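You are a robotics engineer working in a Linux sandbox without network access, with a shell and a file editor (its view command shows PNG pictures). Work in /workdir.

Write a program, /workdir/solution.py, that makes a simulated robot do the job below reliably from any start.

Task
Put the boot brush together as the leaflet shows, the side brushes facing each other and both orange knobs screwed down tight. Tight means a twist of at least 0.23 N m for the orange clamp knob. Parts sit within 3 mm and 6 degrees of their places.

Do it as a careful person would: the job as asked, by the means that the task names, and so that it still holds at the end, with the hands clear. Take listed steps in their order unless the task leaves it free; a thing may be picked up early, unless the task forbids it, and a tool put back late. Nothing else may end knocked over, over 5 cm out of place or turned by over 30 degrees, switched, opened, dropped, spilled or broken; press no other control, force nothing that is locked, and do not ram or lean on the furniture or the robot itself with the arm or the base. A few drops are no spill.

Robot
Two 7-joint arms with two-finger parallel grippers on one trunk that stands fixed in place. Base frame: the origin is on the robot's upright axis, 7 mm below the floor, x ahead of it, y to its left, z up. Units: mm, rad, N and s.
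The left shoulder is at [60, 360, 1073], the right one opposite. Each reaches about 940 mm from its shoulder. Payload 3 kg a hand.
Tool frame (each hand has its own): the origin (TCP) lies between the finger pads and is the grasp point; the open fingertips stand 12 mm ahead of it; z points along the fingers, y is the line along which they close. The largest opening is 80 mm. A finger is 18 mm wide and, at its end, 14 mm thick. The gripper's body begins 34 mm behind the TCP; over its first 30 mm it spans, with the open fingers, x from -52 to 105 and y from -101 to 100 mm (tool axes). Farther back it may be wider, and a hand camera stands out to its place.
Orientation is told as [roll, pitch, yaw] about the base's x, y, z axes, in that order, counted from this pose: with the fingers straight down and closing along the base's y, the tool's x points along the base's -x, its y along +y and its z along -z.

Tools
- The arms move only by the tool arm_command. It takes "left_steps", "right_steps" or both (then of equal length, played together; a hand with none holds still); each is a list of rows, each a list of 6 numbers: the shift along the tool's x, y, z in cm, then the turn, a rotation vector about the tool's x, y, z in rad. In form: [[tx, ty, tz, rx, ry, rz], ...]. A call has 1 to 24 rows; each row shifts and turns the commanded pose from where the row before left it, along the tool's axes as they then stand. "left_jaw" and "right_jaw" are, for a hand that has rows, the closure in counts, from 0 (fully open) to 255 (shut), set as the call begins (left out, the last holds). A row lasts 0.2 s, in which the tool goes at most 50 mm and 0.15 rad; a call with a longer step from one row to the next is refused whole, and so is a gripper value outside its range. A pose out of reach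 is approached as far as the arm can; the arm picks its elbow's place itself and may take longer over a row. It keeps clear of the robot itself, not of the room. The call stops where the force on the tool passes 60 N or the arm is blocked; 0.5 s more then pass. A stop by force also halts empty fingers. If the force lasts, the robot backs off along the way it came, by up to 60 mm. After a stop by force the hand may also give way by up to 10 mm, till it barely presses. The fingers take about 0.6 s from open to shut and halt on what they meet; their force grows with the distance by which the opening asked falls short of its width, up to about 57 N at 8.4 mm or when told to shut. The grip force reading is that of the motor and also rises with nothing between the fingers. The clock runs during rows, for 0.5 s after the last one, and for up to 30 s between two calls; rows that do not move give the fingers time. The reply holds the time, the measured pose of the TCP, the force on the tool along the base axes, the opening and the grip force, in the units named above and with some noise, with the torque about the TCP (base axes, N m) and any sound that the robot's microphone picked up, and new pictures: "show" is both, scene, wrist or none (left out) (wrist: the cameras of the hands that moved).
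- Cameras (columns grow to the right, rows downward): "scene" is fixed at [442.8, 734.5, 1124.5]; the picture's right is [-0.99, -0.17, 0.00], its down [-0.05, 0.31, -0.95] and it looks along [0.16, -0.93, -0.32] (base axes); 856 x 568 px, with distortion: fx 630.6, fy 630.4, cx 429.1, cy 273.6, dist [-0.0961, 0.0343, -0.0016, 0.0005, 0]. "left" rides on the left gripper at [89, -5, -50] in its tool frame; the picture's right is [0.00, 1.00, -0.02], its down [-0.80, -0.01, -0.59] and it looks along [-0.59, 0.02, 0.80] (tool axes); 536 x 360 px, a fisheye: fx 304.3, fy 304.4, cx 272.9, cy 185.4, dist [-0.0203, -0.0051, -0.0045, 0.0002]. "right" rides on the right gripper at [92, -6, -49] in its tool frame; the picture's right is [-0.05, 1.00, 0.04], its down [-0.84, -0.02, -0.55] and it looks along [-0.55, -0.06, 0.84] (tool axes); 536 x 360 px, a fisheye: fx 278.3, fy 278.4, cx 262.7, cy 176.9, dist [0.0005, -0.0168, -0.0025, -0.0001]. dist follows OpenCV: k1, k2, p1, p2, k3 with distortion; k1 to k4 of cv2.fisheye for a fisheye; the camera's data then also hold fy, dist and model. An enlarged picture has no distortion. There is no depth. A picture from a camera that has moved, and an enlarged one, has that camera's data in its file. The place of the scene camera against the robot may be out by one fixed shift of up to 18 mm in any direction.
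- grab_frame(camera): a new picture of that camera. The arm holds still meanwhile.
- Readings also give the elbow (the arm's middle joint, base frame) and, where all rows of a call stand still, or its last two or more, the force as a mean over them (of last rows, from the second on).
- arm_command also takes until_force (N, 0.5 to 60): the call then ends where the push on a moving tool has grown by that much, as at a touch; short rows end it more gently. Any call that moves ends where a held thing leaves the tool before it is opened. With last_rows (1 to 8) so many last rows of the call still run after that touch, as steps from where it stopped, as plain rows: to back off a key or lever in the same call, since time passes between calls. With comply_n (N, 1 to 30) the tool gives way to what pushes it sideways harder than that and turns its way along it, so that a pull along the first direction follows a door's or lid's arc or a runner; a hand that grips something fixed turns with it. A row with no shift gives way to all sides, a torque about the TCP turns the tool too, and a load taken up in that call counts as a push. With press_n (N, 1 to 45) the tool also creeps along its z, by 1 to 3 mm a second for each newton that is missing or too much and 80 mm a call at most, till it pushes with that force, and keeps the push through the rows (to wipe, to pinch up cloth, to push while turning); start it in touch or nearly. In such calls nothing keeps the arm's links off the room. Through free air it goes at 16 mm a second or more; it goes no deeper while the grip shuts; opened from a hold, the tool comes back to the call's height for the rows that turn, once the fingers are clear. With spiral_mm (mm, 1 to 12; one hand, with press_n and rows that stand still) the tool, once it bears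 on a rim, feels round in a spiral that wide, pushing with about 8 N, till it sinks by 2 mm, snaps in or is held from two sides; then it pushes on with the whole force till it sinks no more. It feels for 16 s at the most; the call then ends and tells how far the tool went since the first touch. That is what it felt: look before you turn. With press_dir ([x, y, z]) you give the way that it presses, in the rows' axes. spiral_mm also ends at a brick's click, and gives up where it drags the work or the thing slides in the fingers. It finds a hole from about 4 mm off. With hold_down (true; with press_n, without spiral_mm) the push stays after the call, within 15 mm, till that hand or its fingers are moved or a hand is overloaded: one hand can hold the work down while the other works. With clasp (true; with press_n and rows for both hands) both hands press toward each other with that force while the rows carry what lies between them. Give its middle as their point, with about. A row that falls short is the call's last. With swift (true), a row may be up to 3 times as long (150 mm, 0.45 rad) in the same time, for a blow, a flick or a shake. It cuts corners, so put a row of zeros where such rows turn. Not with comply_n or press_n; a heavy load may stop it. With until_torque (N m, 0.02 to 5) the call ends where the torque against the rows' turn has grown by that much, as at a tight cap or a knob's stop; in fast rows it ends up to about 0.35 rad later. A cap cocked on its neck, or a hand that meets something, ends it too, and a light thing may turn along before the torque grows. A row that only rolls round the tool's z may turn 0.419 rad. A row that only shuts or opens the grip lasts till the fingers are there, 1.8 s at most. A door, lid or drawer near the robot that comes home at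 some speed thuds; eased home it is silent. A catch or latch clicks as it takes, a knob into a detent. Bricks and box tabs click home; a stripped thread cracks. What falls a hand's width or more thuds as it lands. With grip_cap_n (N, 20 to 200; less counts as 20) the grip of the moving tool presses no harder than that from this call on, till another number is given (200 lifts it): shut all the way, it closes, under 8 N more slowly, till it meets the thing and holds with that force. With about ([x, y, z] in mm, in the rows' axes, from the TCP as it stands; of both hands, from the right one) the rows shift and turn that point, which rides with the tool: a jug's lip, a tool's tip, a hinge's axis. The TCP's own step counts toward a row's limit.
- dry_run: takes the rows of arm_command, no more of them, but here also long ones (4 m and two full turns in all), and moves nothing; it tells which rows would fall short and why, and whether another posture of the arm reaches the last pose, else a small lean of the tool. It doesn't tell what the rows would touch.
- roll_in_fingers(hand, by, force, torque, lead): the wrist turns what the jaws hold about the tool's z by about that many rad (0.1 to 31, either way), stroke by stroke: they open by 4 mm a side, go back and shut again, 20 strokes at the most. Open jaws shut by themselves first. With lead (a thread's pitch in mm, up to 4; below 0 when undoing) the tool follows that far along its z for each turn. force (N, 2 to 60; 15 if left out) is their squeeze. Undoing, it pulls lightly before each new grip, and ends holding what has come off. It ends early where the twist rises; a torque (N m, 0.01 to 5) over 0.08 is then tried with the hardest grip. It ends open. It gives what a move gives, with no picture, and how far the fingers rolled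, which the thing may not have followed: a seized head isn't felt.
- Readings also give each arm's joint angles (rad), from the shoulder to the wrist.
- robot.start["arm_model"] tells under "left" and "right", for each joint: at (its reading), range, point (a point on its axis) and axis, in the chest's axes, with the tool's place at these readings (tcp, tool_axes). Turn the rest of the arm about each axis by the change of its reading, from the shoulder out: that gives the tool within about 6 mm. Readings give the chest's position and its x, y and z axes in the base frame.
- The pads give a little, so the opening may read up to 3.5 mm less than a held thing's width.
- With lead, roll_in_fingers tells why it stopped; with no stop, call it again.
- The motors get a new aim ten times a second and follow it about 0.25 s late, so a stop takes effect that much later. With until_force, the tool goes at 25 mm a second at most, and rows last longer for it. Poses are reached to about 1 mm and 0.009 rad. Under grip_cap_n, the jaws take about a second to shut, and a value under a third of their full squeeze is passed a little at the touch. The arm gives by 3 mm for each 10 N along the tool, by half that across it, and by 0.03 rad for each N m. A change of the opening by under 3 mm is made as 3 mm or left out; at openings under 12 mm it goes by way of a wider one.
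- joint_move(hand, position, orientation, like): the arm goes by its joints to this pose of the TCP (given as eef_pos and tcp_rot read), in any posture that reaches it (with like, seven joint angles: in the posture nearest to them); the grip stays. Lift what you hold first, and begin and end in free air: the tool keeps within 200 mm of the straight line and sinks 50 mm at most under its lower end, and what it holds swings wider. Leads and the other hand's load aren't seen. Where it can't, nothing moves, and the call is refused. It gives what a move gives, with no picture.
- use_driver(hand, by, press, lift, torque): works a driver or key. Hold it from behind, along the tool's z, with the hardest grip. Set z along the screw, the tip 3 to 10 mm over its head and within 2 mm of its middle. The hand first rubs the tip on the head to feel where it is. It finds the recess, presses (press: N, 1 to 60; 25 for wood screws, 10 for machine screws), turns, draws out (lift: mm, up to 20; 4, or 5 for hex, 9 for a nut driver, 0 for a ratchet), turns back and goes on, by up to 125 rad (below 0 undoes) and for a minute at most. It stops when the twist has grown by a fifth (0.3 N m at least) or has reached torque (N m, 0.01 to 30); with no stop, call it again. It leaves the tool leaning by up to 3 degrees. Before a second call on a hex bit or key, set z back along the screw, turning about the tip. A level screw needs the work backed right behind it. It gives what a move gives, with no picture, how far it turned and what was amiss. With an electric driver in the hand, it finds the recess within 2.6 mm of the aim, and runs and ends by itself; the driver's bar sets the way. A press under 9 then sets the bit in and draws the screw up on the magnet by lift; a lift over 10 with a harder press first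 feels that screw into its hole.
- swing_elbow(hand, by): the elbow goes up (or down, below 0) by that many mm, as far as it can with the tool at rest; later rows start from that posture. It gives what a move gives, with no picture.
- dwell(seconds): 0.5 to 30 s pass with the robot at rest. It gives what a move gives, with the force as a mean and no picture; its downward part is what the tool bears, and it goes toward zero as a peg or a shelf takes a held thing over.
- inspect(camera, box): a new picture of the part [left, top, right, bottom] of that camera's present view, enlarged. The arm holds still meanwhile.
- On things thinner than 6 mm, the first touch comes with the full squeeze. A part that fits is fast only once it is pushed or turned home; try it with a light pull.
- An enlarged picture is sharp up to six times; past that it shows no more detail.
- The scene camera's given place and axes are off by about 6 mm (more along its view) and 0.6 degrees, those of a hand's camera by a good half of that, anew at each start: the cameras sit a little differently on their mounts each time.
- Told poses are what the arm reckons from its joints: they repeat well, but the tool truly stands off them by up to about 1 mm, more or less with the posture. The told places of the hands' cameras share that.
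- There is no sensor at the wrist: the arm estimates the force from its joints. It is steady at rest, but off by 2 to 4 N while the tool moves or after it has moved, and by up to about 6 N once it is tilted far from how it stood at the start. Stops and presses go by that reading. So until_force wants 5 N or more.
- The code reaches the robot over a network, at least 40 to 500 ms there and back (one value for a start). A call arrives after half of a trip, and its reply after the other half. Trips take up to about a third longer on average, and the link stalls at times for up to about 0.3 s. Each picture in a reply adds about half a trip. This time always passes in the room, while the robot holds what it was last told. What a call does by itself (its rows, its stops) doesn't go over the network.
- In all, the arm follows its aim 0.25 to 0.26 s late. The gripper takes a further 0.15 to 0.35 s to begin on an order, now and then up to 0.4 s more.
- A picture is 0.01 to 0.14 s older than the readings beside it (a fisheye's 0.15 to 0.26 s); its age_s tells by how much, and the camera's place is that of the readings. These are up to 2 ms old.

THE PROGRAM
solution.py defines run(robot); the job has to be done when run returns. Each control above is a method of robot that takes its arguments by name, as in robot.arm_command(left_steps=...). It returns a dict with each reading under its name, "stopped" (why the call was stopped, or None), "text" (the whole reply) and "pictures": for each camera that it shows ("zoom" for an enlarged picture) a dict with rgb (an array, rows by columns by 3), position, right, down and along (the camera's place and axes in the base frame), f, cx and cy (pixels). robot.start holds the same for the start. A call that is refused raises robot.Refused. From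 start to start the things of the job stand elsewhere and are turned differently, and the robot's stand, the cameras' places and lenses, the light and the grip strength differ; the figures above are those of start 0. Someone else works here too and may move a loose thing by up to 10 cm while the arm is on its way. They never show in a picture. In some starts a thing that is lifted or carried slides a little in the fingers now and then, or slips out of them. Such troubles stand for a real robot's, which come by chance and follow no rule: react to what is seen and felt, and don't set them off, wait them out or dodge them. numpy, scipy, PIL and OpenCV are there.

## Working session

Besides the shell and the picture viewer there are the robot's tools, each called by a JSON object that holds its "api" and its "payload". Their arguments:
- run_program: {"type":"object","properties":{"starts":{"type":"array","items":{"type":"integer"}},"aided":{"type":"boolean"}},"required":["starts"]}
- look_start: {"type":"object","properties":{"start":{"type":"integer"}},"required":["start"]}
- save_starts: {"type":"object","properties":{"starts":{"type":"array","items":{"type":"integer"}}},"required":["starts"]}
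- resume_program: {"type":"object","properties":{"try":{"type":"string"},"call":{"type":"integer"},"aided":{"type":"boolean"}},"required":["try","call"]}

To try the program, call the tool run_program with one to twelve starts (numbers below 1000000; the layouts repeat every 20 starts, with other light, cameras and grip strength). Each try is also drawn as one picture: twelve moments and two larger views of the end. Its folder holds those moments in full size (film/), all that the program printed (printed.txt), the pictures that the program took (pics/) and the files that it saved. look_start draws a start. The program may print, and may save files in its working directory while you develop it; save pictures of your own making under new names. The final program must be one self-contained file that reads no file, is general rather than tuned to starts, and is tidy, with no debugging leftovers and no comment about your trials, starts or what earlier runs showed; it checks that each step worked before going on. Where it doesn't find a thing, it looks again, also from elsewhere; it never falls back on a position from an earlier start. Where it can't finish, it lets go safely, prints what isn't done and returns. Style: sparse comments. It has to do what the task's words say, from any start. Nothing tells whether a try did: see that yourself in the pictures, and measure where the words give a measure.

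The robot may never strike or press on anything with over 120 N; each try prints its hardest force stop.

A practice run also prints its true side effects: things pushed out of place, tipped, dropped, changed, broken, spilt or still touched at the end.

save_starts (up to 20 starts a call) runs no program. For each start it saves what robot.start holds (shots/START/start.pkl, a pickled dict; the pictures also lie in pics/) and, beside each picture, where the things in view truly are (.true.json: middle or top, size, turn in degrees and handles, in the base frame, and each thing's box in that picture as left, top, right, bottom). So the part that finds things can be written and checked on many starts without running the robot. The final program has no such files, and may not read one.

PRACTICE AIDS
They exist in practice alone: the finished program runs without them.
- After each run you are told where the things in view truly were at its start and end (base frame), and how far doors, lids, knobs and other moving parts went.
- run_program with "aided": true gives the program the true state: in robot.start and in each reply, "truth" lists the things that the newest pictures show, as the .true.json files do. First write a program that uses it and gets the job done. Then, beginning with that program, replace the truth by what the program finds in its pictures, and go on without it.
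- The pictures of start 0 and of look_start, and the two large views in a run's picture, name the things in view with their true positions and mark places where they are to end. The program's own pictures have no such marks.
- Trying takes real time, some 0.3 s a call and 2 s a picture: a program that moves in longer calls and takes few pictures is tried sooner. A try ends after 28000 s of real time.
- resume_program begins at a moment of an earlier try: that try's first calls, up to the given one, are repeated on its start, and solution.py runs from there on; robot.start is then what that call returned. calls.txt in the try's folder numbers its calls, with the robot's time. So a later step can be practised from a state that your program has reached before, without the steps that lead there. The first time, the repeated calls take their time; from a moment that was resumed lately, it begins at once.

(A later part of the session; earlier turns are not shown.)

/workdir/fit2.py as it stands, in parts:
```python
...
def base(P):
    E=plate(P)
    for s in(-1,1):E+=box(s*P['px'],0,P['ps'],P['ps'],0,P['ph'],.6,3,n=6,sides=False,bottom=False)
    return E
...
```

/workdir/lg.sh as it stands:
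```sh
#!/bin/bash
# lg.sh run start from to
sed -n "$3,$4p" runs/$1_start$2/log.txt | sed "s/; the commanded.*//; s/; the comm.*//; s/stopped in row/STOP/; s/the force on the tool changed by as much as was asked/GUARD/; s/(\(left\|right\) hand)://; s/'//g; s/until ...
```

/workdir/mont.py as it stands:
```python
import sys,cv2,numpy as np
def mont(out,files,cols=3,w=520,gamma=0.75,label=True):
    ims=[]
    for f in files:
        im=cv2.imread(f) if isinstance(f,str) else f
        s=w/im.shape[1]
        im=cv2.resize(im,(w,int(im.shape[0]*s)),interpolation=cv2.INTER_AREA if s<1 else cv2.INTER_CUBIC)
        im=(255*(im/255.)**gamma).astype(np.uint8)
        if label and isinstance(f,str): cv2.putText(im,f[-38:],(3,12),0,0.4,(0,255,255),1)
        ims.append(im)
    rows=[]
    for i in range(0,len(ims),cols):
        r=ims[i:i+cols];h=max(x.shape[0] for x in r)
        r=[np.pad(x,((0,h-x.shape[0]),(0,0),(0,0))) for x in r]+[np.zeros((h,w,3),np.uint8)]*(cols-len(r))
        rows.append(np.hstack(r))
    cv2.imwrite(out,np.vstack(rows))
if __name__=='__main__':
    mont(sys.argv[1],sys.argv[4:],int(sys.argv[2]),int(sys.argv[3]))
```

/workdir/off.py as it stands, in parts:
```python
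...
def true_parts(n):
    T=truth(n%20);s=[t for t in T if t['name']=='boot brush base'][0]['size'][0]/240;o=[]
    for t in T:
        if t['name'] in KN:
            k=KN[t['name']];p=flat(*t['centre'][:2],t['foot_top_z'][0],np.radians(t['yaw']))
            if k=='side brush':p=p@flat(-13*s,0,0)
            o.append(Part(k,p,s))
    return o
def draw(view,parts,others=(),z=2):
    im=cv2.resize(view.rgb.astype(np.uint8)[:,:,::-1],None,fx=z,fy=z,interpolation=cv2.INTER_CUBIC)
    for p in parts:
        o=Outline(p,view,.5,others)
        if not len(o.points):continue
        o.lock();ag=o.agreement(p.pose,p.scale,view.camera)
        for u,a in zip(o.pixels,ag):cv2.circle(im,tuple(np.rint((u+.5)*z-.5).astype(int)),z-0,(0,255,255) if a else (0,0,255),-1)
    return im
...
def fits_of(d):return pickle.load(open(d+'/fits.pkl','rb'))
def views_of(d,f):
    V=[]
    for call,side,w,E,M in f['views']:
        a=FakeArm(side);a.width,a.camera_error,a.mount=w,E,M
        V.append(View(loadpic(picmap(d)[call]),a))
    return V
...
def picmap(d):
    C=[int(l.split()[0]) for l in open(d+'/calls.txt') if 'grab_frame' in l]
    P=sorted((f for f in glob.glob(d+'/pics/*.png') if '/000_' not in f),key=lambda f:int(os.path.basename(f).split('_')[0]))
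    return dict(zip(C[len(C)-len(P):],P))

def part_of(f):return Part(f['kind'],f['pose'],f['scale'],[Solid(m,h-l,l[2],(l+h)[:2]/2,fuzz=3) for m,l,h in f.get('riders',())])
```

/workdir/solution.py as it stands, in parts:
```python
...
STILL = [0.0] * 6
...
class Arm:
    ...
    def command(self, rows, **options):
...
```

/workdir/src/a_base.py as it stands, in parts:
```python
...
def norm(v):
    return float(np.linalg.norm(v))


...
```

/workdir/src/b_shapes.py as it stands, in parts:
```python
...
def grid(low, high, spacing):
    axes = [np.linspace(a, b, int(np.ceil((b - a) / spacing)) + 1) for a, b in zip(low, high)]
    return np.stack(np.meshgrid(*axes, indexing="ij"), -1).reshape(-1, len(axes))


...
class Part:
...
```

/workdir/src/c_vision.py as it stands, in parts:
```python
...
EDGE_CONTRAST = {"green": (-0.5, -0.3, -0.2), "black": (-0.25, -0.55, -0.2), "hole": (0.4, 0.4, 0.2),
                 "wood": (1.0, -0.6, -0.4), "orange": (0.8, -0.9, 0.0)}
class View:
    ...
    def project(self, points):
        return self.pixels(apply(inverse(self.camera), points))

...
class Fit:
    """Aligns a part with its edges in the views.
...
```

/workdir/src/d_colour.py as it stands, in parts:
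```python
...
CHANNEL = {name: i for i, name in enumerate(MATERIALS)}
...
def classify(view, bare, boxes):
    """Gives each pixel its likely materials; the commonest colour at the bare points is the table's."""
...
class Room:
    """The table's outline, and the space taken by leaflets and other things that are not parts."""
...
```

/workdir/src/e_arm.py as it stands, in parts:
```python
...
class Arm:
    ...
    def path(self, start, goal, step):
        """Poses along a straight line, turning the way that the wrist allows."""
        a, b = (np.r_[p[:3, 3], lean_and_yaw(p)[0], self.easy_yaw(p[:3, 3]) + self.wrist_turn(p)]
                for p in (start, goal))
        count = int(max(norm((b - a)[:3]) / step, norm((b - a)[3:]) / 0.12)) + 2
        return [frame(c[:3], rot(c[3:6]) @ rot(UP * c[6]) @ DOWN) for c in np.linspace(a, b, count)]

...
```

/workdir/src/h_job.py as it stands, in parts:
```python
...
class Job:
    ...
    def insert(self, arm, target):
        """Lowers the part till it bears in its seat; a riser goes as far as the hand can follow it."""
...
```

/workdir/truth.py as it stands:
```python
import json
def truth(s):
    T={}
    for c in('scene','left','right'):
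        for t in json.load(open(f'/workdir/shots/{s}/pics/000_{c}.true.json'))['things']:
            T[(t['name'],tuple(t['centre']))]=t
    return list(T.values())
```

View /workdir/tmp/a.png

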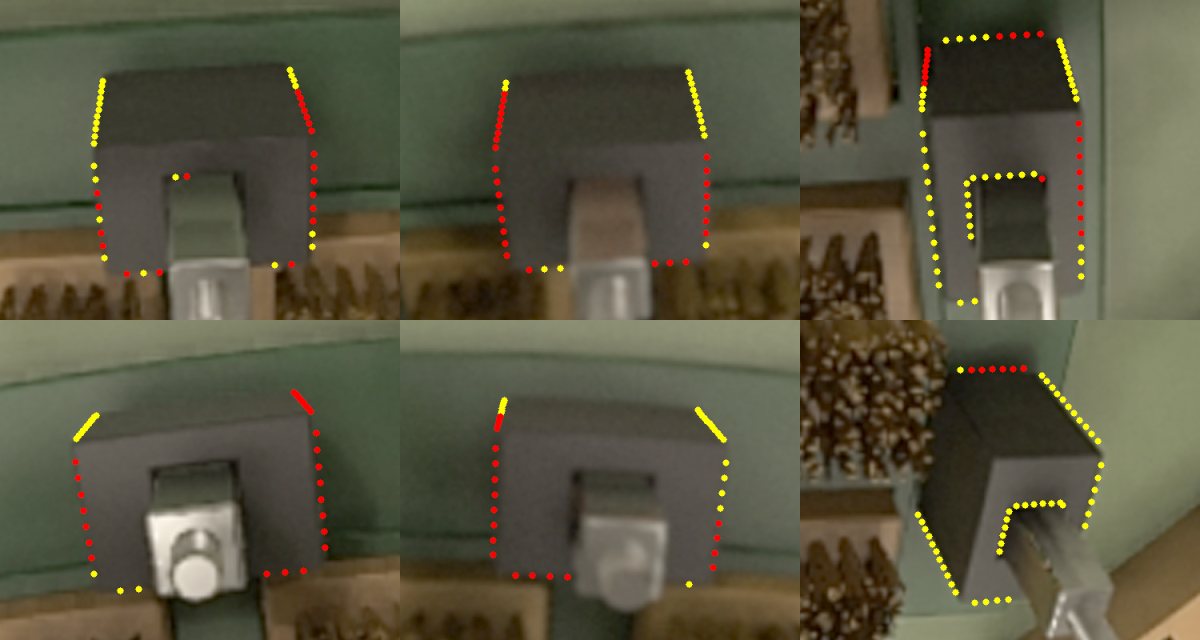

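```bash
cd /workdir; cat > e10.py <<'EOF'

def run(robot):
    arm = Arm(robot, 'right'); o = []
    def c(tag, rows, **k):
        arm.command(rows, **k); o.append('%s %.1f/%.0f' % (tag, arm.pose[2, 3], arm.force[2]))
    T = [[0, 0, 0, 0, 0, 0.05]] * 4; W = [[0, 0, 0, 0, 0, -0.1]] * 2
    for mode in range(4):
        c('press', T * 2, press_n=20, **({'until_torque': .33, 'press_dir': [0, 0, 1]} if mode % 2 else {}))
        if mode < 2:
            c('still', [STILL] * 3); c('up6', [[0, 0, -.15, 0, 0, 0]] * 4 + [STILL]); c('still', [STILL] * 3)
        else:
            c('p2', [STILL] * 5, press_n=2); c('still', [STILL] * 3)
        c('open', [STILL], right_jaw=113); c('still', [STILL] * 3); c('turn', W); c('turn', W)
        c('home', [[0, 0, (arm.pose[2, 3] - 850) / 10, 0, 0, 0], STILL]); c('shut', [STILL], right_jaw=255)
        print(' | '.join(o)); o.clear()
EOF
cat src/[a-e]_*.py e10.py > solution.py; ./lg.sh 022 15 655 680 200 | grep cmd | cut -c1-120 | tail -16
```

```text
382|853 cmd r 2 [754.0 -57.2 848.9] [-0.002 0.007 -1.356] F [0.4 0.4 -0.4] Tz -0.01 w 44.3 
383|856 cmd r 12 [754.7 -57.3 848.0] [-0.003 -0.002 -2.922] F [0.1 0.8 0.3] Tz -0.09 w 44.3 
384|858 cmd r 1 {right_jaw: 255} [754.6 -56.9 848.9] [-0.003 -0.002 -2.923] F [-0.3 1.2 2.5] Tz -0.1 w 30.4 
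385|861 cmd r 12 {press_n: 8 torque: 0.33} [754.4 -57.7 847.8] [-0.003 -0.002 -1.353] F [-3.2 -3.7 9.4] Tz -0.04 w 30.4 
386|863 cmd r 3 [754.4 -57.7 847.8] [-0.003 -0.002 -1.353] F [0.2 -1.1 3.1] Tz 0.07 w 30.4 
387|864 cmd r 1 {right_jaw: 113} [754.0 -57.0 846.0] [-0.004 0.007 -1.352] F [-0.6 1.0 0.1] Tz 0.08 w 44.3 
388|865 cmd r 2 [754.0 -56.5 848.3] [-0.004 0.007 -1.352] F [-0.9 0.7 0.5] Tz -0.05 w 44.3 
389|868 cmd r 12 [754.5 -57.2 849.0] [0.0 0.0 -2.916] F [-0.2 0.3 0.1] Tz -0.09 w 44.3 
390|870 cmd r 1 {right_jaw: 255} [754.4 -57.1 848.9] [0.0 0.0 -2.921] F [0.0 0.8 -0.1] Tz -0.09 w 30.4 
391|872 cmd r 10 {press_n: 20 torque: 0.33} [754.8 -57.0 848.6] [0.0 0.002 2.155] F [-5.4 -2.3 19.8] Tz -0.04 w 30.4 
392|875 cmd r 10 {press_n: 20 torque: 0.33} [754.9 -57.0 848.3] [0.002 0.001 0.96] F [-6.2 -1.8 19.6] Tz -0.12 w 30.4 
393|878 cmd r 10 {press_n: 20 torque: 0.33} [754.8 -56.9 848.0] [0.0 0.0 -0.246] F [-4.8 -2.0 20.1] Tz 0.02 w 30.4 
394|880 cmd r 10 {press_n: 20 torque: 0.33} [754.7 -56.9 847.9] [0.0 0.0 -1.349] F [-6.3 -3.2 20.3] Tz -0.05 w 30.4 
395|882 cmd r 5 [754.7 -56.9 847.9] [0.0 0.0 -1.354] F [-2.0 -1.0 11.6] Tz -0.01 w 30.4 
396|884 cmd r 1 {right_jaw: 113} [754.7 -56.9 847.8] [0.0 0.0 -1.354] F [-1.0 0.3 0.2] Tz -0.03 w 44.3 
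397|885 cmd r 2 [753.7 -57.0 843.0] [0.0 0.0 -1.354] F [-0.7 0.5 1.0] Tz 0.03 w 44.3 
```

{"api": "resume_program", "payload": {"try": "022_start15", "call": 391, "aided": true}}

```text
start 15: the program ran to its end; ended at 926 s after 39 calls; force stops 0; side effects: brush knob is still touched; picture: runs/023_start15/film.png
truly, at the start (base frame, mm): boot brush base middle [768.0, -138.0, 791.0], turned 100.0 degrees; flat tread brush middle [570.0, 12.0, 762.0], turned -87.0 degrees; black riser middle [861.0, 49.0, 764.0], turned 0.0 degrees; dark side brush middle [721.0, 60.0, 758.0], turned -147.0 degrees; flat tread brush middle [565.0, -190.0, 762.0], turned 2.0 degrees; black riser middle [487.0, -309.0, 764.0], turned -96.0 degrees; dark side brush middle [761.0, -355.0, 758.0], turned 150.0 degrees; orange clamp knob middle [623.0, 131.0, 751.0], turned 147.0 degrees; orange clamp knob middle [502.0, -386.0, 751.0], turned -163.0 degrees; silver stud middle [588.0, 205.0, 765.0], turned -129.0 degrees; red heel stud middle [616.0, 239.0, 767.0], turned -129.0 degrees; silver stud middle [645.0, 274.0, 765.0], turned -129.0 degrees; long stud block middle [630.0, 257.0, 751.0], turned -129.0 degrees
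truly, at the end (base frame, mm): boot brush base middle [768.0, -150.0, 791.0], turned 98.0 degrees; flat tread brush middle [800.0, -145.0, 774.0], turned 98.0 degrees; black riser middle [781.0, -243.0, 775.0], turned 97.0 degrees; dark side brush middle [756.0, -70.0, 812.0], turned -82.0 degrees; flat tread brush middle [736.0, -154.0, 774.0], turned 98.0 degrees; black riser middle [754.0, -57.0, 775.0], turned -82.0 degrees; dark side brush middle [779.0, -231.0, 812.0], turned 98.0 degrees; orange clamp knob middle [623.0, 131.0, 751.0], turned 147.0 degrees; orange clamp knob middle [754.0, -57.0, 838.0], turned -36.0 degrees; boot brush leaflet middle [1006.0, -155.0, 866.0], turned -99.0 degrees; silver stud middle [588.0, 205.0, 765.0], turned -129.0 degrees; red heel stud middle [616.0, 239.0, 767.0], turned -129.0 degrees; long stud block middle [630.0, 257.0, 751.0], turned -129.0 degrees; silver stud middle [645.0, 274.0, 765.0], turned -129.0 degrees; silver stud middle [673.0, 309.0, 765.0], turned -129.0 degrees; short stud block middle [674.0, 497.0, 751.0], turned -86.0 degrees
press 848.6/20 | still 848.6/19 | up6 848.6/10 | still 848.6/10 | open 848.5/0 | still 848.6/0 | turn 842.4/0 | turn 842.5/0 | home 849.3/1 | shut 849.4/1
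press 849.3/20 | still 849.3/20 | up6 849.3/11 | still 849.3/11 | open 849.1/-0 | still 849.3/-0 | turn 842.1/-0 | turn 842.8/0 | home 849.8/-1 | shut 849.6/-1
press 849.5/19 | p2 849.5/2 | still 849.5/1 | open 847.6/-1 | still 847.6/-1 | turn 847.6/1 | turn 846.9/1 | home 850.4/1 | shut 850.3/1
press 850.1/19 | p2 850.1/1 | still 850.1/1 | open 848.1/1 | still 848.2/1 | turn 849.4/-0 | turn 848.2/-0 | home 850.5/-1 | shut 850.4/-0
```

```bash
cd /workdir
grep 'track_base' runs/022_start15/log.txt | awk -F'|' '$1>390' | sed 's/.*\] \[/[/' | cut -c1-40 | uniq | awk 'NR%2' | tr '\n' ' '; echo
./lg.sh 022 15 248 254 170; ./lg.sh 022 6 493 499 170; ./lg.sh 022 2 445 451 170; ./lg.sh 022 6 132 136 200;  ./lg.sh 022 6 223 227 200; ./lg.sh 022 6 256 259 200; ./lg.sh 022 6 293 297 200
cat > t13.py <<'EOF'
from off import *
F=[(d,f) for d in sorted(glob.glob('runs/022_*')) for f in fits_of(d) if f['kind']=='riser' and f['who'] in('sits','discover','approach','check_hold')]
VV=[views_of(d,f) for d,f in F]
for c in [(-.25,-.55,-.2),(.2,-1.3,.7),(.35,-1,.35),(.3,-1.1,.6),(0,-1,.7),(.2,-1,.3),(.4,-1.4,.7)]:
    EDGE_CONTRAST['black']=c;R={}
    for (d,f),V in zip(F,VV):
        g=Fit(Part('riser',f['p0'],f['scale']),V,f['spread'],f['others'],f['axes'])
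        e=min((g.part.centre-t['centre'] for t in f['truth']),key=norm) if f['truth'] else np.zeros(3)
        k=f['who']+('F' if f['who']=='discover' and f['support']<.75 else '')+('N' if f['spread'][0]==2 else '')
        R.setdefault(k,[]).append((g.support,min(9,norm(e[:2]))))
    print(c,*['%s %.2f/%.2f/%.2f e%.1f'%(k[:2]+k[-1],*np.percentile([x[0] for x in r],[0,50,100]),np.median([x[1] for x in r])) for k,r in R.items()])
EOF
python3 t13.py
```

```text
[ 767.1 -149.2  743.3] y97.5 t0.0 ERR [- [ 764.  -146.3  743.3] y91.0 t0.0 ERR [- 
132|276 fit#83 check_hold riser sup 0.37 n 65 d [1.9 0.4 0 0 0 0 ] [782.5 -230.4 859. ] y99.8 t0.1 ERR [-0.5 -1.4 7.2] -0.2
132|276 fit#84 check_hold riser sup 0.55 n 74 d [4.9 0.3 0.7 0 -5.1 0 ] [782.8 -231.6 858.4] y99.8 t5.2 ERR [0.1 -4.4 6.5] -0.2
132|276 fit#85 track_base base sup 1.00 n 47 d [0.2 -0.5 0 0 0 -0.1] [767. -137.2 743.3] y99.8 t0.0 ERR [-1. 0.8 2.6] -0.2
132|276 fit#86 track_base base sup 1.00 n 47 d [0.2 -0.5 0 0 0 -0.1] [767. -137.2 743.3] y99.8 t0.0 ERR [-1. 0.8 2.6] -0.2
133|278 cmd r 2 {force: 12} [782.7 -223.6 895.2] [0.003 0.091 1.742] F [-0.5 0.7 0.2] Tz -0.12 w 42.5 
134|278 fit#87 check_hold riser sup 0.49 n 74 d [0. 0.1 0 0 0 0 ] [783.3 -230. 859.3] y99.7 t0.1 ERR [0.3 -4. 7.5] -0.3 tilt 5
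134|278 fit#88 check_hold riser sup 0.46 n 74 d [-0.8 0.2 0.7 0 0.7 0 ] [783. -229.6 858.5] y99.7 t0.7 ERR [0.1 -3.3 6.7] -0.3 tilt 5
272|550 > fit 
272|550 > line_up left riser riser[767.2 12.3 751.8] y72.8 t0.0
273|552 cmd l 8 [524.9 156.1 900.1] [-0.004 -0.004 -0.536] F [-0.6 0.6 -1.6] Tz -0.11 w 41.4 
274|556 cmd l 13 [767.3 12.8 899.4] [-0.003 0.0 -1.873] F [-0.7 0.2 -1.4] Tz -0.14 w 41.4 
275|557 cmd l 2 {force: 12} [767.3 12.2 890.0] [-0.003 0.0 -1.871] F [0.0 -0.2 0.2] Tz -0.04 w 41.4 
276|557 fit#158 check_hold riser sup 0.49 n 68 d [-1.6 -0.2 0 0 0 0 ] [766.4 10.4 854.1] y72.7 t0.3 ERR [-0.5 -1.6 1.8] -0.3
276|557 fit#159 check_hold riser sup 0.54 n 68 d [0.3 0.3 -1. 0 0.3 0 ] [767.4 12.1 855. ] y72.7 t0.4 ERR [0.5 0 2.8] -0.3
227|546 > fit 
227|546 > line_up right side brush side brush[695.7 -85.4 796.6] y126.7 t0.0
228|549 cmd r 8 [678.2 -203.0 901.7] [-0.152 0.001 2.958] F [-1.2 -1.3 -1.8] Tz 0.23 w 57.4 
229|554 cmd r 21 [688.6 -74.8 901.0] [0.003 0.002 0.644] F [-0.4 -0.3 -1.8] Tz 0.04 w 57.4 
230|556 cmd r 2 {force: 12} [688.8 -75.6 881.0] [0.003 0.002 0.644] F [0.5 -0.5 -2.3] Tz 0.09 w 57.4 
231|556 fit#170 check_hold side brush sup 0.43 n 51 d [0.9 0.2 0 0 0 0 ] [695.6 -86.2 858.1] y127.0 t0.2 ERR [0.8 -0.8 0.1] -0.0 tilt 9
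231|556 fit#171 check_hold side brush sup 0.52 n 50 d [0.3 -1. 0 0 -2.8 0 ] [697.4 -86.3 858.2] y127.0 t2.7 ERR [2. -1.4 0.1] -0.0 tilt 9
63|128 > next_move 
63|128 < next_move left cost 2.6 open 62 at [735. 242. 761.] lean [0. 0 0.] -> seat [713.1 -63.2 751.8] y73.4 t0.0
64|132 cmd l 1 {left_jaw: 58} [589.2 63.3 904.8] [-0.001 0.001 2.869] F [-2.3 0.8 -1.5] Tz 0.05 w 62.0 
65|136 cmd l 18 [734.3 242.3 900.1] [0.002 0.0 -1.421] F [-0.8 -0.8 -1.5] Tz -0.02 w 62.0 
66|139 cmd l 3 {force: 12} [734.4 242.3 860.2] [0.005 0.01 -1.417] F [0.3 0.8 1.1] Tz -0.13 w 62.0 STOP 2 GUARD
112|238 < next_move left cost 3.7 open 62 at [733. 257. 761.] lean [0. 0 0.] -> RELAY [640. 168. 740.2] y97.6 t0.0
113|242 cmd r 13 [489.8 -419.2 1070.8] [-0.004 0.4 -0.002] F [1.4 1.4 -0.3] Tz 0.07 w 52.6 
114|244 cmd l 1 {left_jaw: 58} [491.0 420.6 1070.2] [0.0 0.398 -0.003] F [-1.6 -0.1 0.2] Tz -0.13 w 62.0 
115|247 cmd l 14 [733.6 256.4 899.9] [-0.003 0.0 -1.44] F [-2.4 0.6 -0.4] Tz -0.07 w 62.0 
116|250 cmd l 3 {force: 12} [733.7 256.9 860.3] [0.007 0.011 -1.433] F [-1.2 -0.1 1.2] Tz -0.03 w 62.0 STOP 2 GUARD
133|272 < next_move left cost 5.4 open 62 at [731. 272. 761.] lean [0. 0 0.] -> RELAY [640. 168. 740.2] y98.2 t0.0
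134|275 cmd l 1 {left_jaw: 58} [455.4 395.1 1069.9] [-0.002 0.399 -0.002] F [-0.2 -1.2 -1.5] Tz -0.15 w 62.0 
135|279 cmd l 14 [731.2 272.0 900.1] [-0.002 0.0 -1.424] F [0.4 -0.8 -0.5] Tz -0.06 w 62.0 
136|282 cmd l 3 {force: 12} [731.3 273.3 852.6] [0.0 0.016 -1.426] F [-0.8 -0.2 1.2] Tz -0.13 w 62.0 STOP 2 GUARD
156|315 < next_move left cost 1.8 open 62 at [735. 239. 761.] lean [0.25 0.04 0 ] -> RELAY [640. 168. 740.2] y98.5 t0.0
156|315 > take 
157|317 cmd l 1 {left_jaw: 58} [735.5 242.8 820.1] [-0.001 0.253 -1.426] F [-1.9 0.7 -1.0] Tz -0.07 w 63.0 
158|318 cmd l 2 {force: 12} [734.5 239.0 821.2] [-0.001 0.253 -1.426] F [-1.1 1.1 -0.9] Tz -0.12 w 63.0 
159|320 cmd l 3 {force: 10} [735.8 238.1 802.5] [0.006 0.266 -1.426] F [-0.8 -2.2 0.5] Tz -0.19 w 63.0 STOP 1 GUARD
(-0.25, -0.55, -0.2) dir 0.90/0.97/1.00 e0.5 diF 0.13/0.30/0.49 e9.0 aph 0.74/0.90/1.00 e0.7 chN 0.36/0.58/0.73 e1.2 chd 0.46/0.67/0.75 e0.9 sis 0.46/0.73/1.00 e0.9
(0.2, -1.3, 0.7) dir 0.92/0.97/1.00 e0.5 diF 0.09/0.27/0.45 e9.0 aph 0.75/0.90/0.99 e0.7 chN 0.32/0.60/0.73 e1.1 chd 0.46/0.67/0.77 e1.0 sis 0.53/0.81/1.00 e0.8
(0.35, -1, 0.35) dir 0.92/0.97/1.00 e0.5 diF 0.09/0.25/0.39 e9.0 aph 0.75/0.91/1.00 e0.7 chN 0.31/0.58/0.73 e1.1 chd 0.41/0.63/0.75 e1.0 sis 0.49/0.82/1.00 e0.9
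(0.3, -1.1, 0.6) dir 0.92/0.97/1.00 e0.5 diF 0.08/0.25/0.41 e9.0 aph 0.75/0.90/0.99 e0.7 chN 0.31/0.61/0.73 e1.1 chd 0.42/0.64/0.75 e0.9 sis 0.52/0.81/1.00 e0.8
(0, -1, 0.7) dir 0.92/0.97/1.00 e0.5 diF 0.08/0.25/0.44 e9.0 aph 0.75/0.90/0.99 e0.7 chN 0.34/0.61/0.73 e1.1 chd 0.46/0.69/0.76 e1.0 sis 0.51/0.79/1.00 e0.8
(0.2, -1, 0.3) dir 0.92/0.97/1.00 e0.5 diF 0.10/0.28/0.46 e9.0 aph 0.75/0.90/1.00 e0.7 chN 0.34/0.58/0.73 e1.1 chd 0.43/0.65/0.75 e1.0 sis 0.49/0.77/1.00 e0.8
(0.4, -1.4, 0.7) dir 0.93/0.97/1.00 e0.5 diF 0.08/0.27/0.43 e9.0 aph 0.75/0.91/0.99 e0.7 chN 0.31/0.60/0.73 e1.1 chd 0.43/0.65/0.77 e0.9 sis 0.56/0.84/1.00 e0.8
```

```bash
cd /workdir; python3 - <<'EOF'
from off import *
EDGE_CONTRAST['black']=(.4,-1.4,.7)
ims=[]
for s,i in ((15,83),(6,159),(2,170),(7,87)):
    d=f'runs/022_start{s}';f=fits_of(d)[i];v=views_of(d,f)[-1]
    p=part_of(f);im=draw(v,[p],f['others'],3);c=(v.project(p.centre)*3).astype(int);im=np.pad(im,((250,250),(250,250),(0,0)));ims.append(im[c[1]+30:c[1]+450,c[0]:c[0]+500] if s!=2 else im)
d='runs/022_start6';pm=picmap(d)
ims+= [cv2.imread(pm[156]),cv2.imread(pm[min(k for k in pm if k>122)])]
mont('tmp/a.png',ims,3,430,.6)
EOF
ls runs/022_start6/film
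```

```text
00_0s.png
01_31s.png
02_68s.png
03_95s.png
04_157s.png
05_204s.png
06_289s.png
07_361s.png
08_504s.png
09_630s.png
10_825s.png
11_900s.png
```

View /workdir/tmp/a.png

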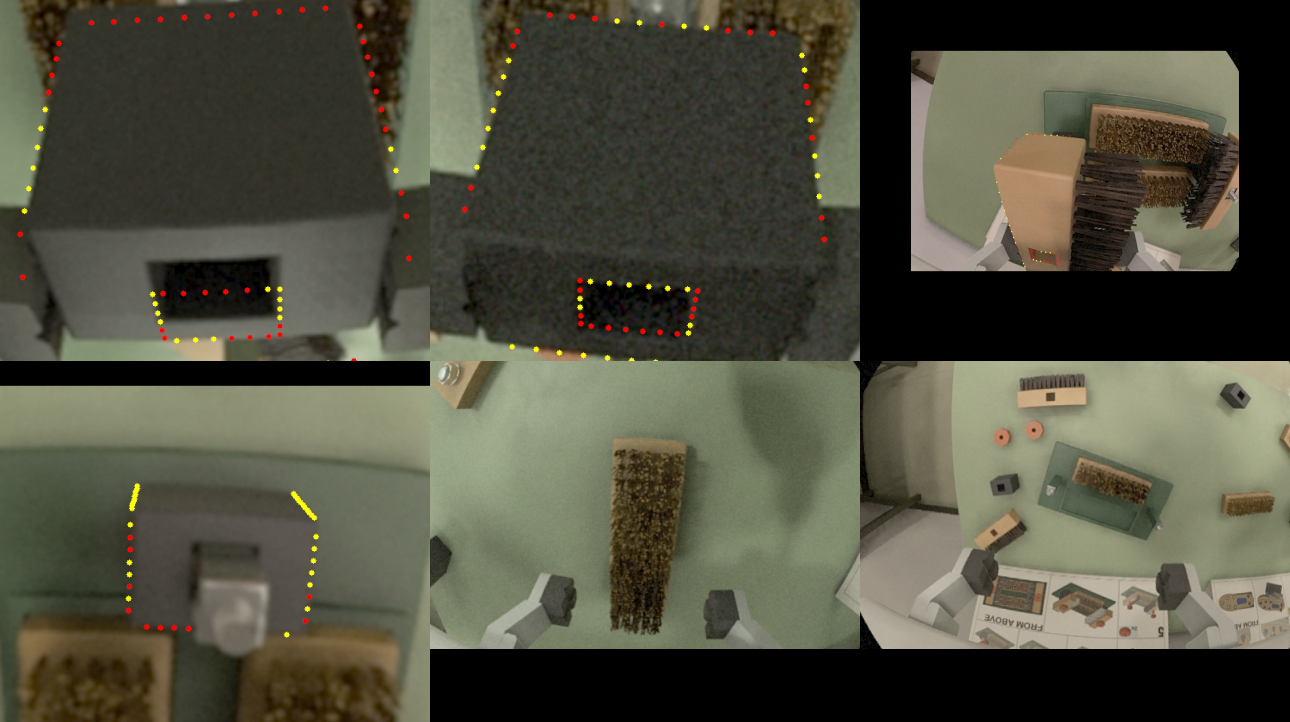

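```bash
cd /workdir; cat > e11.py <<'EOF'

def run(robot):
    def p(r): print(np.round(r['left_joint angles'], 2), r['left_elbow'], r['left_eef_pos'], r['left_ft_force'], (r['stopped'] or '')[:60])
    p(robot.start)
    p(robot.arm_command(left_steps=[[0, 0, 4, 0, 0, 0]] * 2 + [STILL], until_force=12, show='scene'))
    for i in range(3):
        p(robot.arm_command(left_steps=[[0, 0, 1.3, 0, 0, 0]] + [STILL], until_force=12))
EOF
cat src/[a-e]_*.py e11.py > solution.py
```

```text
(no output)
```

{"api": "resume_program", "payload": {"try": "022_start6", "call": 65, "aided": true}}

```text
start 6: the program ran to its end; ended at 143 s after 4 calls; force stops 0; side effects: none; picture: runs/024_start6/film.png
truly, at the start (base frame, mm): boot brush base middle [743.0, -73.0, 786.0], turned -107.0 degrees; flat tread brush middle [582.0, -14.0, 758.0], turned 82.0 degrees; black riser middle [524.0, 156.0, 759.0], turned 149.0 degrees; dark side brush middle [558.0, -175.0, 754.0], turned -177.0 degrees; flat tread brush middle [734.0, 240.0, 758.0], turned -82.0 degrees; black riser middle [728.0, -262.0, 759.0], turned 9.0 degrees; dark side brush middle [839.0, -286.0, 754.0], turned 38.0 degrees; orange clamp knob middle [627.0, -206.0, 747.0], turned -94.0 degrees; orange clamp knob middle [639.0, -268.0, 747.0], turned -178.0 degrees; silver stud middle [569.0, 338.0, 761.0], turned -117.0 degrees; red heel stud middle [590.0, 378.0, 763.0], turned -117.0 degrees; long stud block middle [600.0, 398.0, 748.0], turned -117.0 degrees; silver stud middle [610.0, 418.0, 761.0], turned -117.0 degrees; silver stud middle [631.0, 458.0, 761.0], turned -117.0 degrees; short stud block middle [591.0, 588.0, 748.0], turned -91.0 degrees
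truly, at the end (base frame, mm): boot brush base middle [743.0, -73.0, 786.0], turned -107.0 degrees; flat tread brush middle [552.0, 74.0, 758.0], turned 82.0 degrees; black riser middle [524.0, 156.0, 759.0], turned 149.0 degrees; dark side brush middle [558.0, -175.0, 754.0], turned -177.0 degrees; flat tread brush middle [734.0, 240.0, 758.0], turned -82.0 degrees; black riser middle [728.0, -262.0, 759.0], turned 9.0 degrees; dark side brush middle [839.0, -286.0, 754.0], turned 38.0 degrees; orange clamp knob middle [627.0, -206.0, 747.0], turned -94.0 degrees; orange clamp knob middle [639.0, -268.0, 747.0], turned -178.0 degrees; silver stud middle [569.0, 338.0, 761.0], turned -117.0 degrees; red heel stud middle [590.0, 378.0, 763.0], turned -117.0 degrees; long stud block middle [600.0, 398.0, 748.0], turned -117.0 degrees; silver stud middle [610.0, 418.0, 761.0], turned -117.0 degrees; silver stud middle [631.0, 458.0, 761.0], turned -117.0 degrees; stud leaflet middle [1049.0, 422.0, 873.0], turned -91.0 degrees; short stud block middle [591.0, 588.0, 748.0], turned -91.0 degrees
[-0.41  0.75  0.72  1.63 -0.57  0.98 -0.92] [321.1, 415.1, 1262.0] [734.3, 242.2, 900.0] [-0.8, -0.8, -1.5] 
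[-0.39  0.81  0.69  1.63 -0.63  0.93 -0.89] [333.2, 416.0, 1244.2] [734.6, 242.4, 860.4] [0.3, 0.8, 1.1] stopped in row 2 (left hand): the force on the tool changed 
[-0.38  0.81  0.67  1.62 -0.64  0.93 -0.87] [333.0, 413.0, 1243.9] [735.3, 243.1, 858.7] [0.1, 0.1, -0.6] stopped in row 2 (left hand): the force on the tool changed 
[-0.37  0.81  0.67  1.63 -0.64  0.93 -0.86] [333.1, 412.0, 1244.0] [735.3, 243.1, 858.0] [-0.4, 0.4, 0.8] stopped in row 1 (left hand): the force on the tool changed 
[-0.37  0.81  0.66  1.62 -0.64  0.93 -0.87] [333.0, 410.9, 1243.9] [735.6, 243.1, 857.8] [-1.2, -0.4, 0.4] stopped in row 1 (left hand): the force on the tool changed
```

```bash
cd /workdir; ls runs/024_start6/pics | tail -3; python3 mont.py tmp/a.png 2 640 $(ls runs/024_start6/pics/*scene.png | tail -1) $(ls runs/022_start6/pics/*left.png | sed -n '3p;5p;4p')
```

```text
085_scene.json
085_scene.png
```

View /workdir/tmp/a.png

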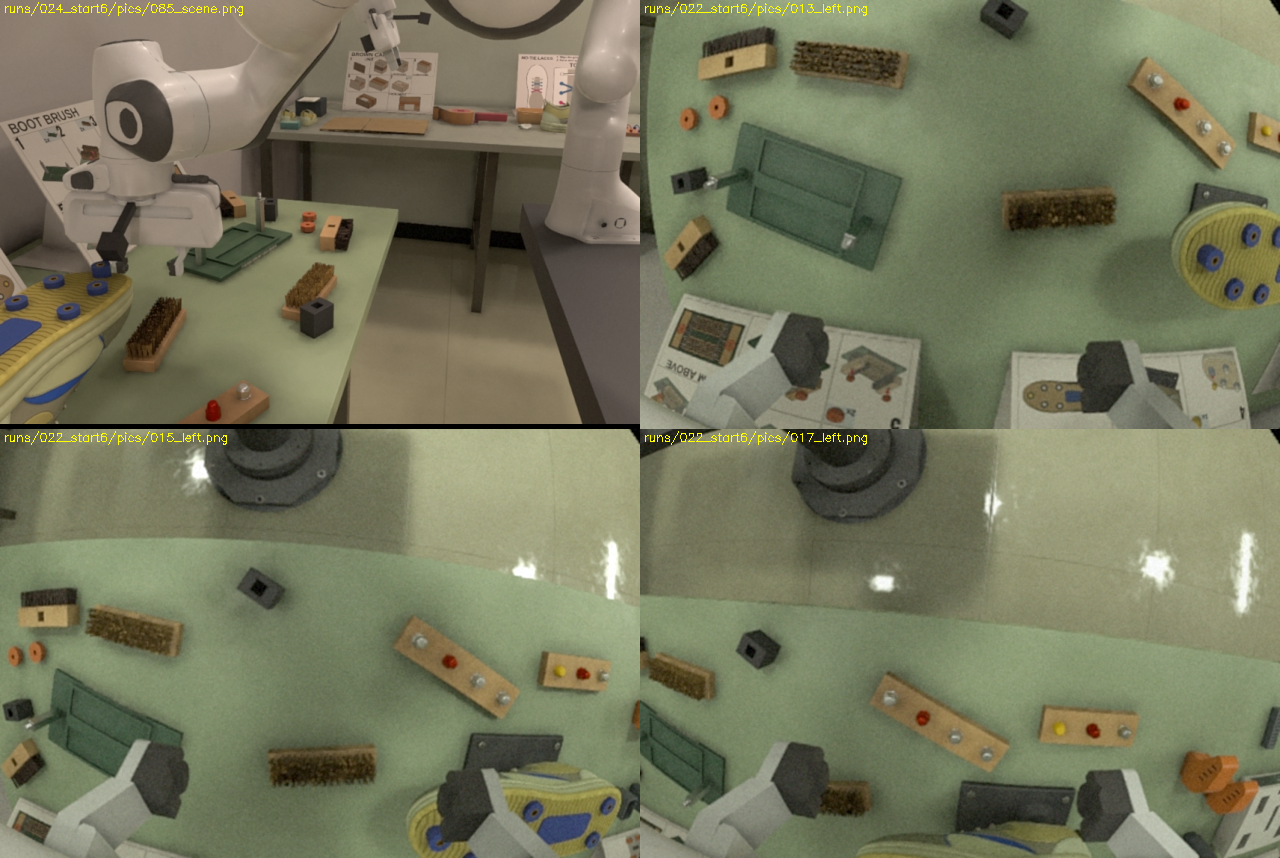

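```bash
cd /workdir; cat > t14.py <<'EOF'
from off import *
import sys
def survey_of(d):
    FF=fits_of(d);f=[f for f in FF if f['who'] in('discover','find_upright')][0];V=views_of(d,f);n=int(d.split('start')[1]);P=true_parts(n);base=[p for p in P if p.kind=='base'][0];table=base.pose[2,3]
    for v in V:classify(v,grid((400,-300,table),(760,300,table),15),())
    return V,P,table
if __name__=='__main__':
    ims=[]
    for d in sys.argv[1:]:
        V,P,table=survey_of(d);room=Room(V,table,P);O=room.obstacles
        for v in V[3:4]:
            m=v.materials;im=v.rgb.astype(np.uint8)[:,:,::-1].copy();ims.append(im[:,230:]);ims.append((np.dstack([m[...,CHANNEL['paper']],m[...,CHANNEL['table']],m[...,CHANNEL['green']]])*255).astype(np.uint8)[:,230:])
    mont('tmp/a.png',ims,6,215,.8)
EOF
python3 t14.py runs/022_start{6,1,2,4,5,7,15,17} runs/018_start{0,3,8,11}; python3 - <<'EOF'
import sys;sys.path.insert(0,'/workdir')
from truth import truth
for n in range(20):
    T=truth(n);b=[t for t in T if 'brush base' in t['name']][0]['foot_top_z'][0]
    print(n,[(t['name'][:12],t['centre'][:2],t['size'],t['yaw'],round(t['foot_top_z'][1]-b)) for t in T if t['foot_top_z'][1]>b+60 and 'leaflet' not in t['name'] and 'brush' not in t['name'] and abs(t['centre'][1])<900])
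EOF
```

```text
0 []
1 []
2 []
3 []
4 []
5 []
6 []
7 []
8 []
9 []
10 []
11 []
12 []
13 []
14 []
15 []
16 []
17 []
18 []
19 []
```

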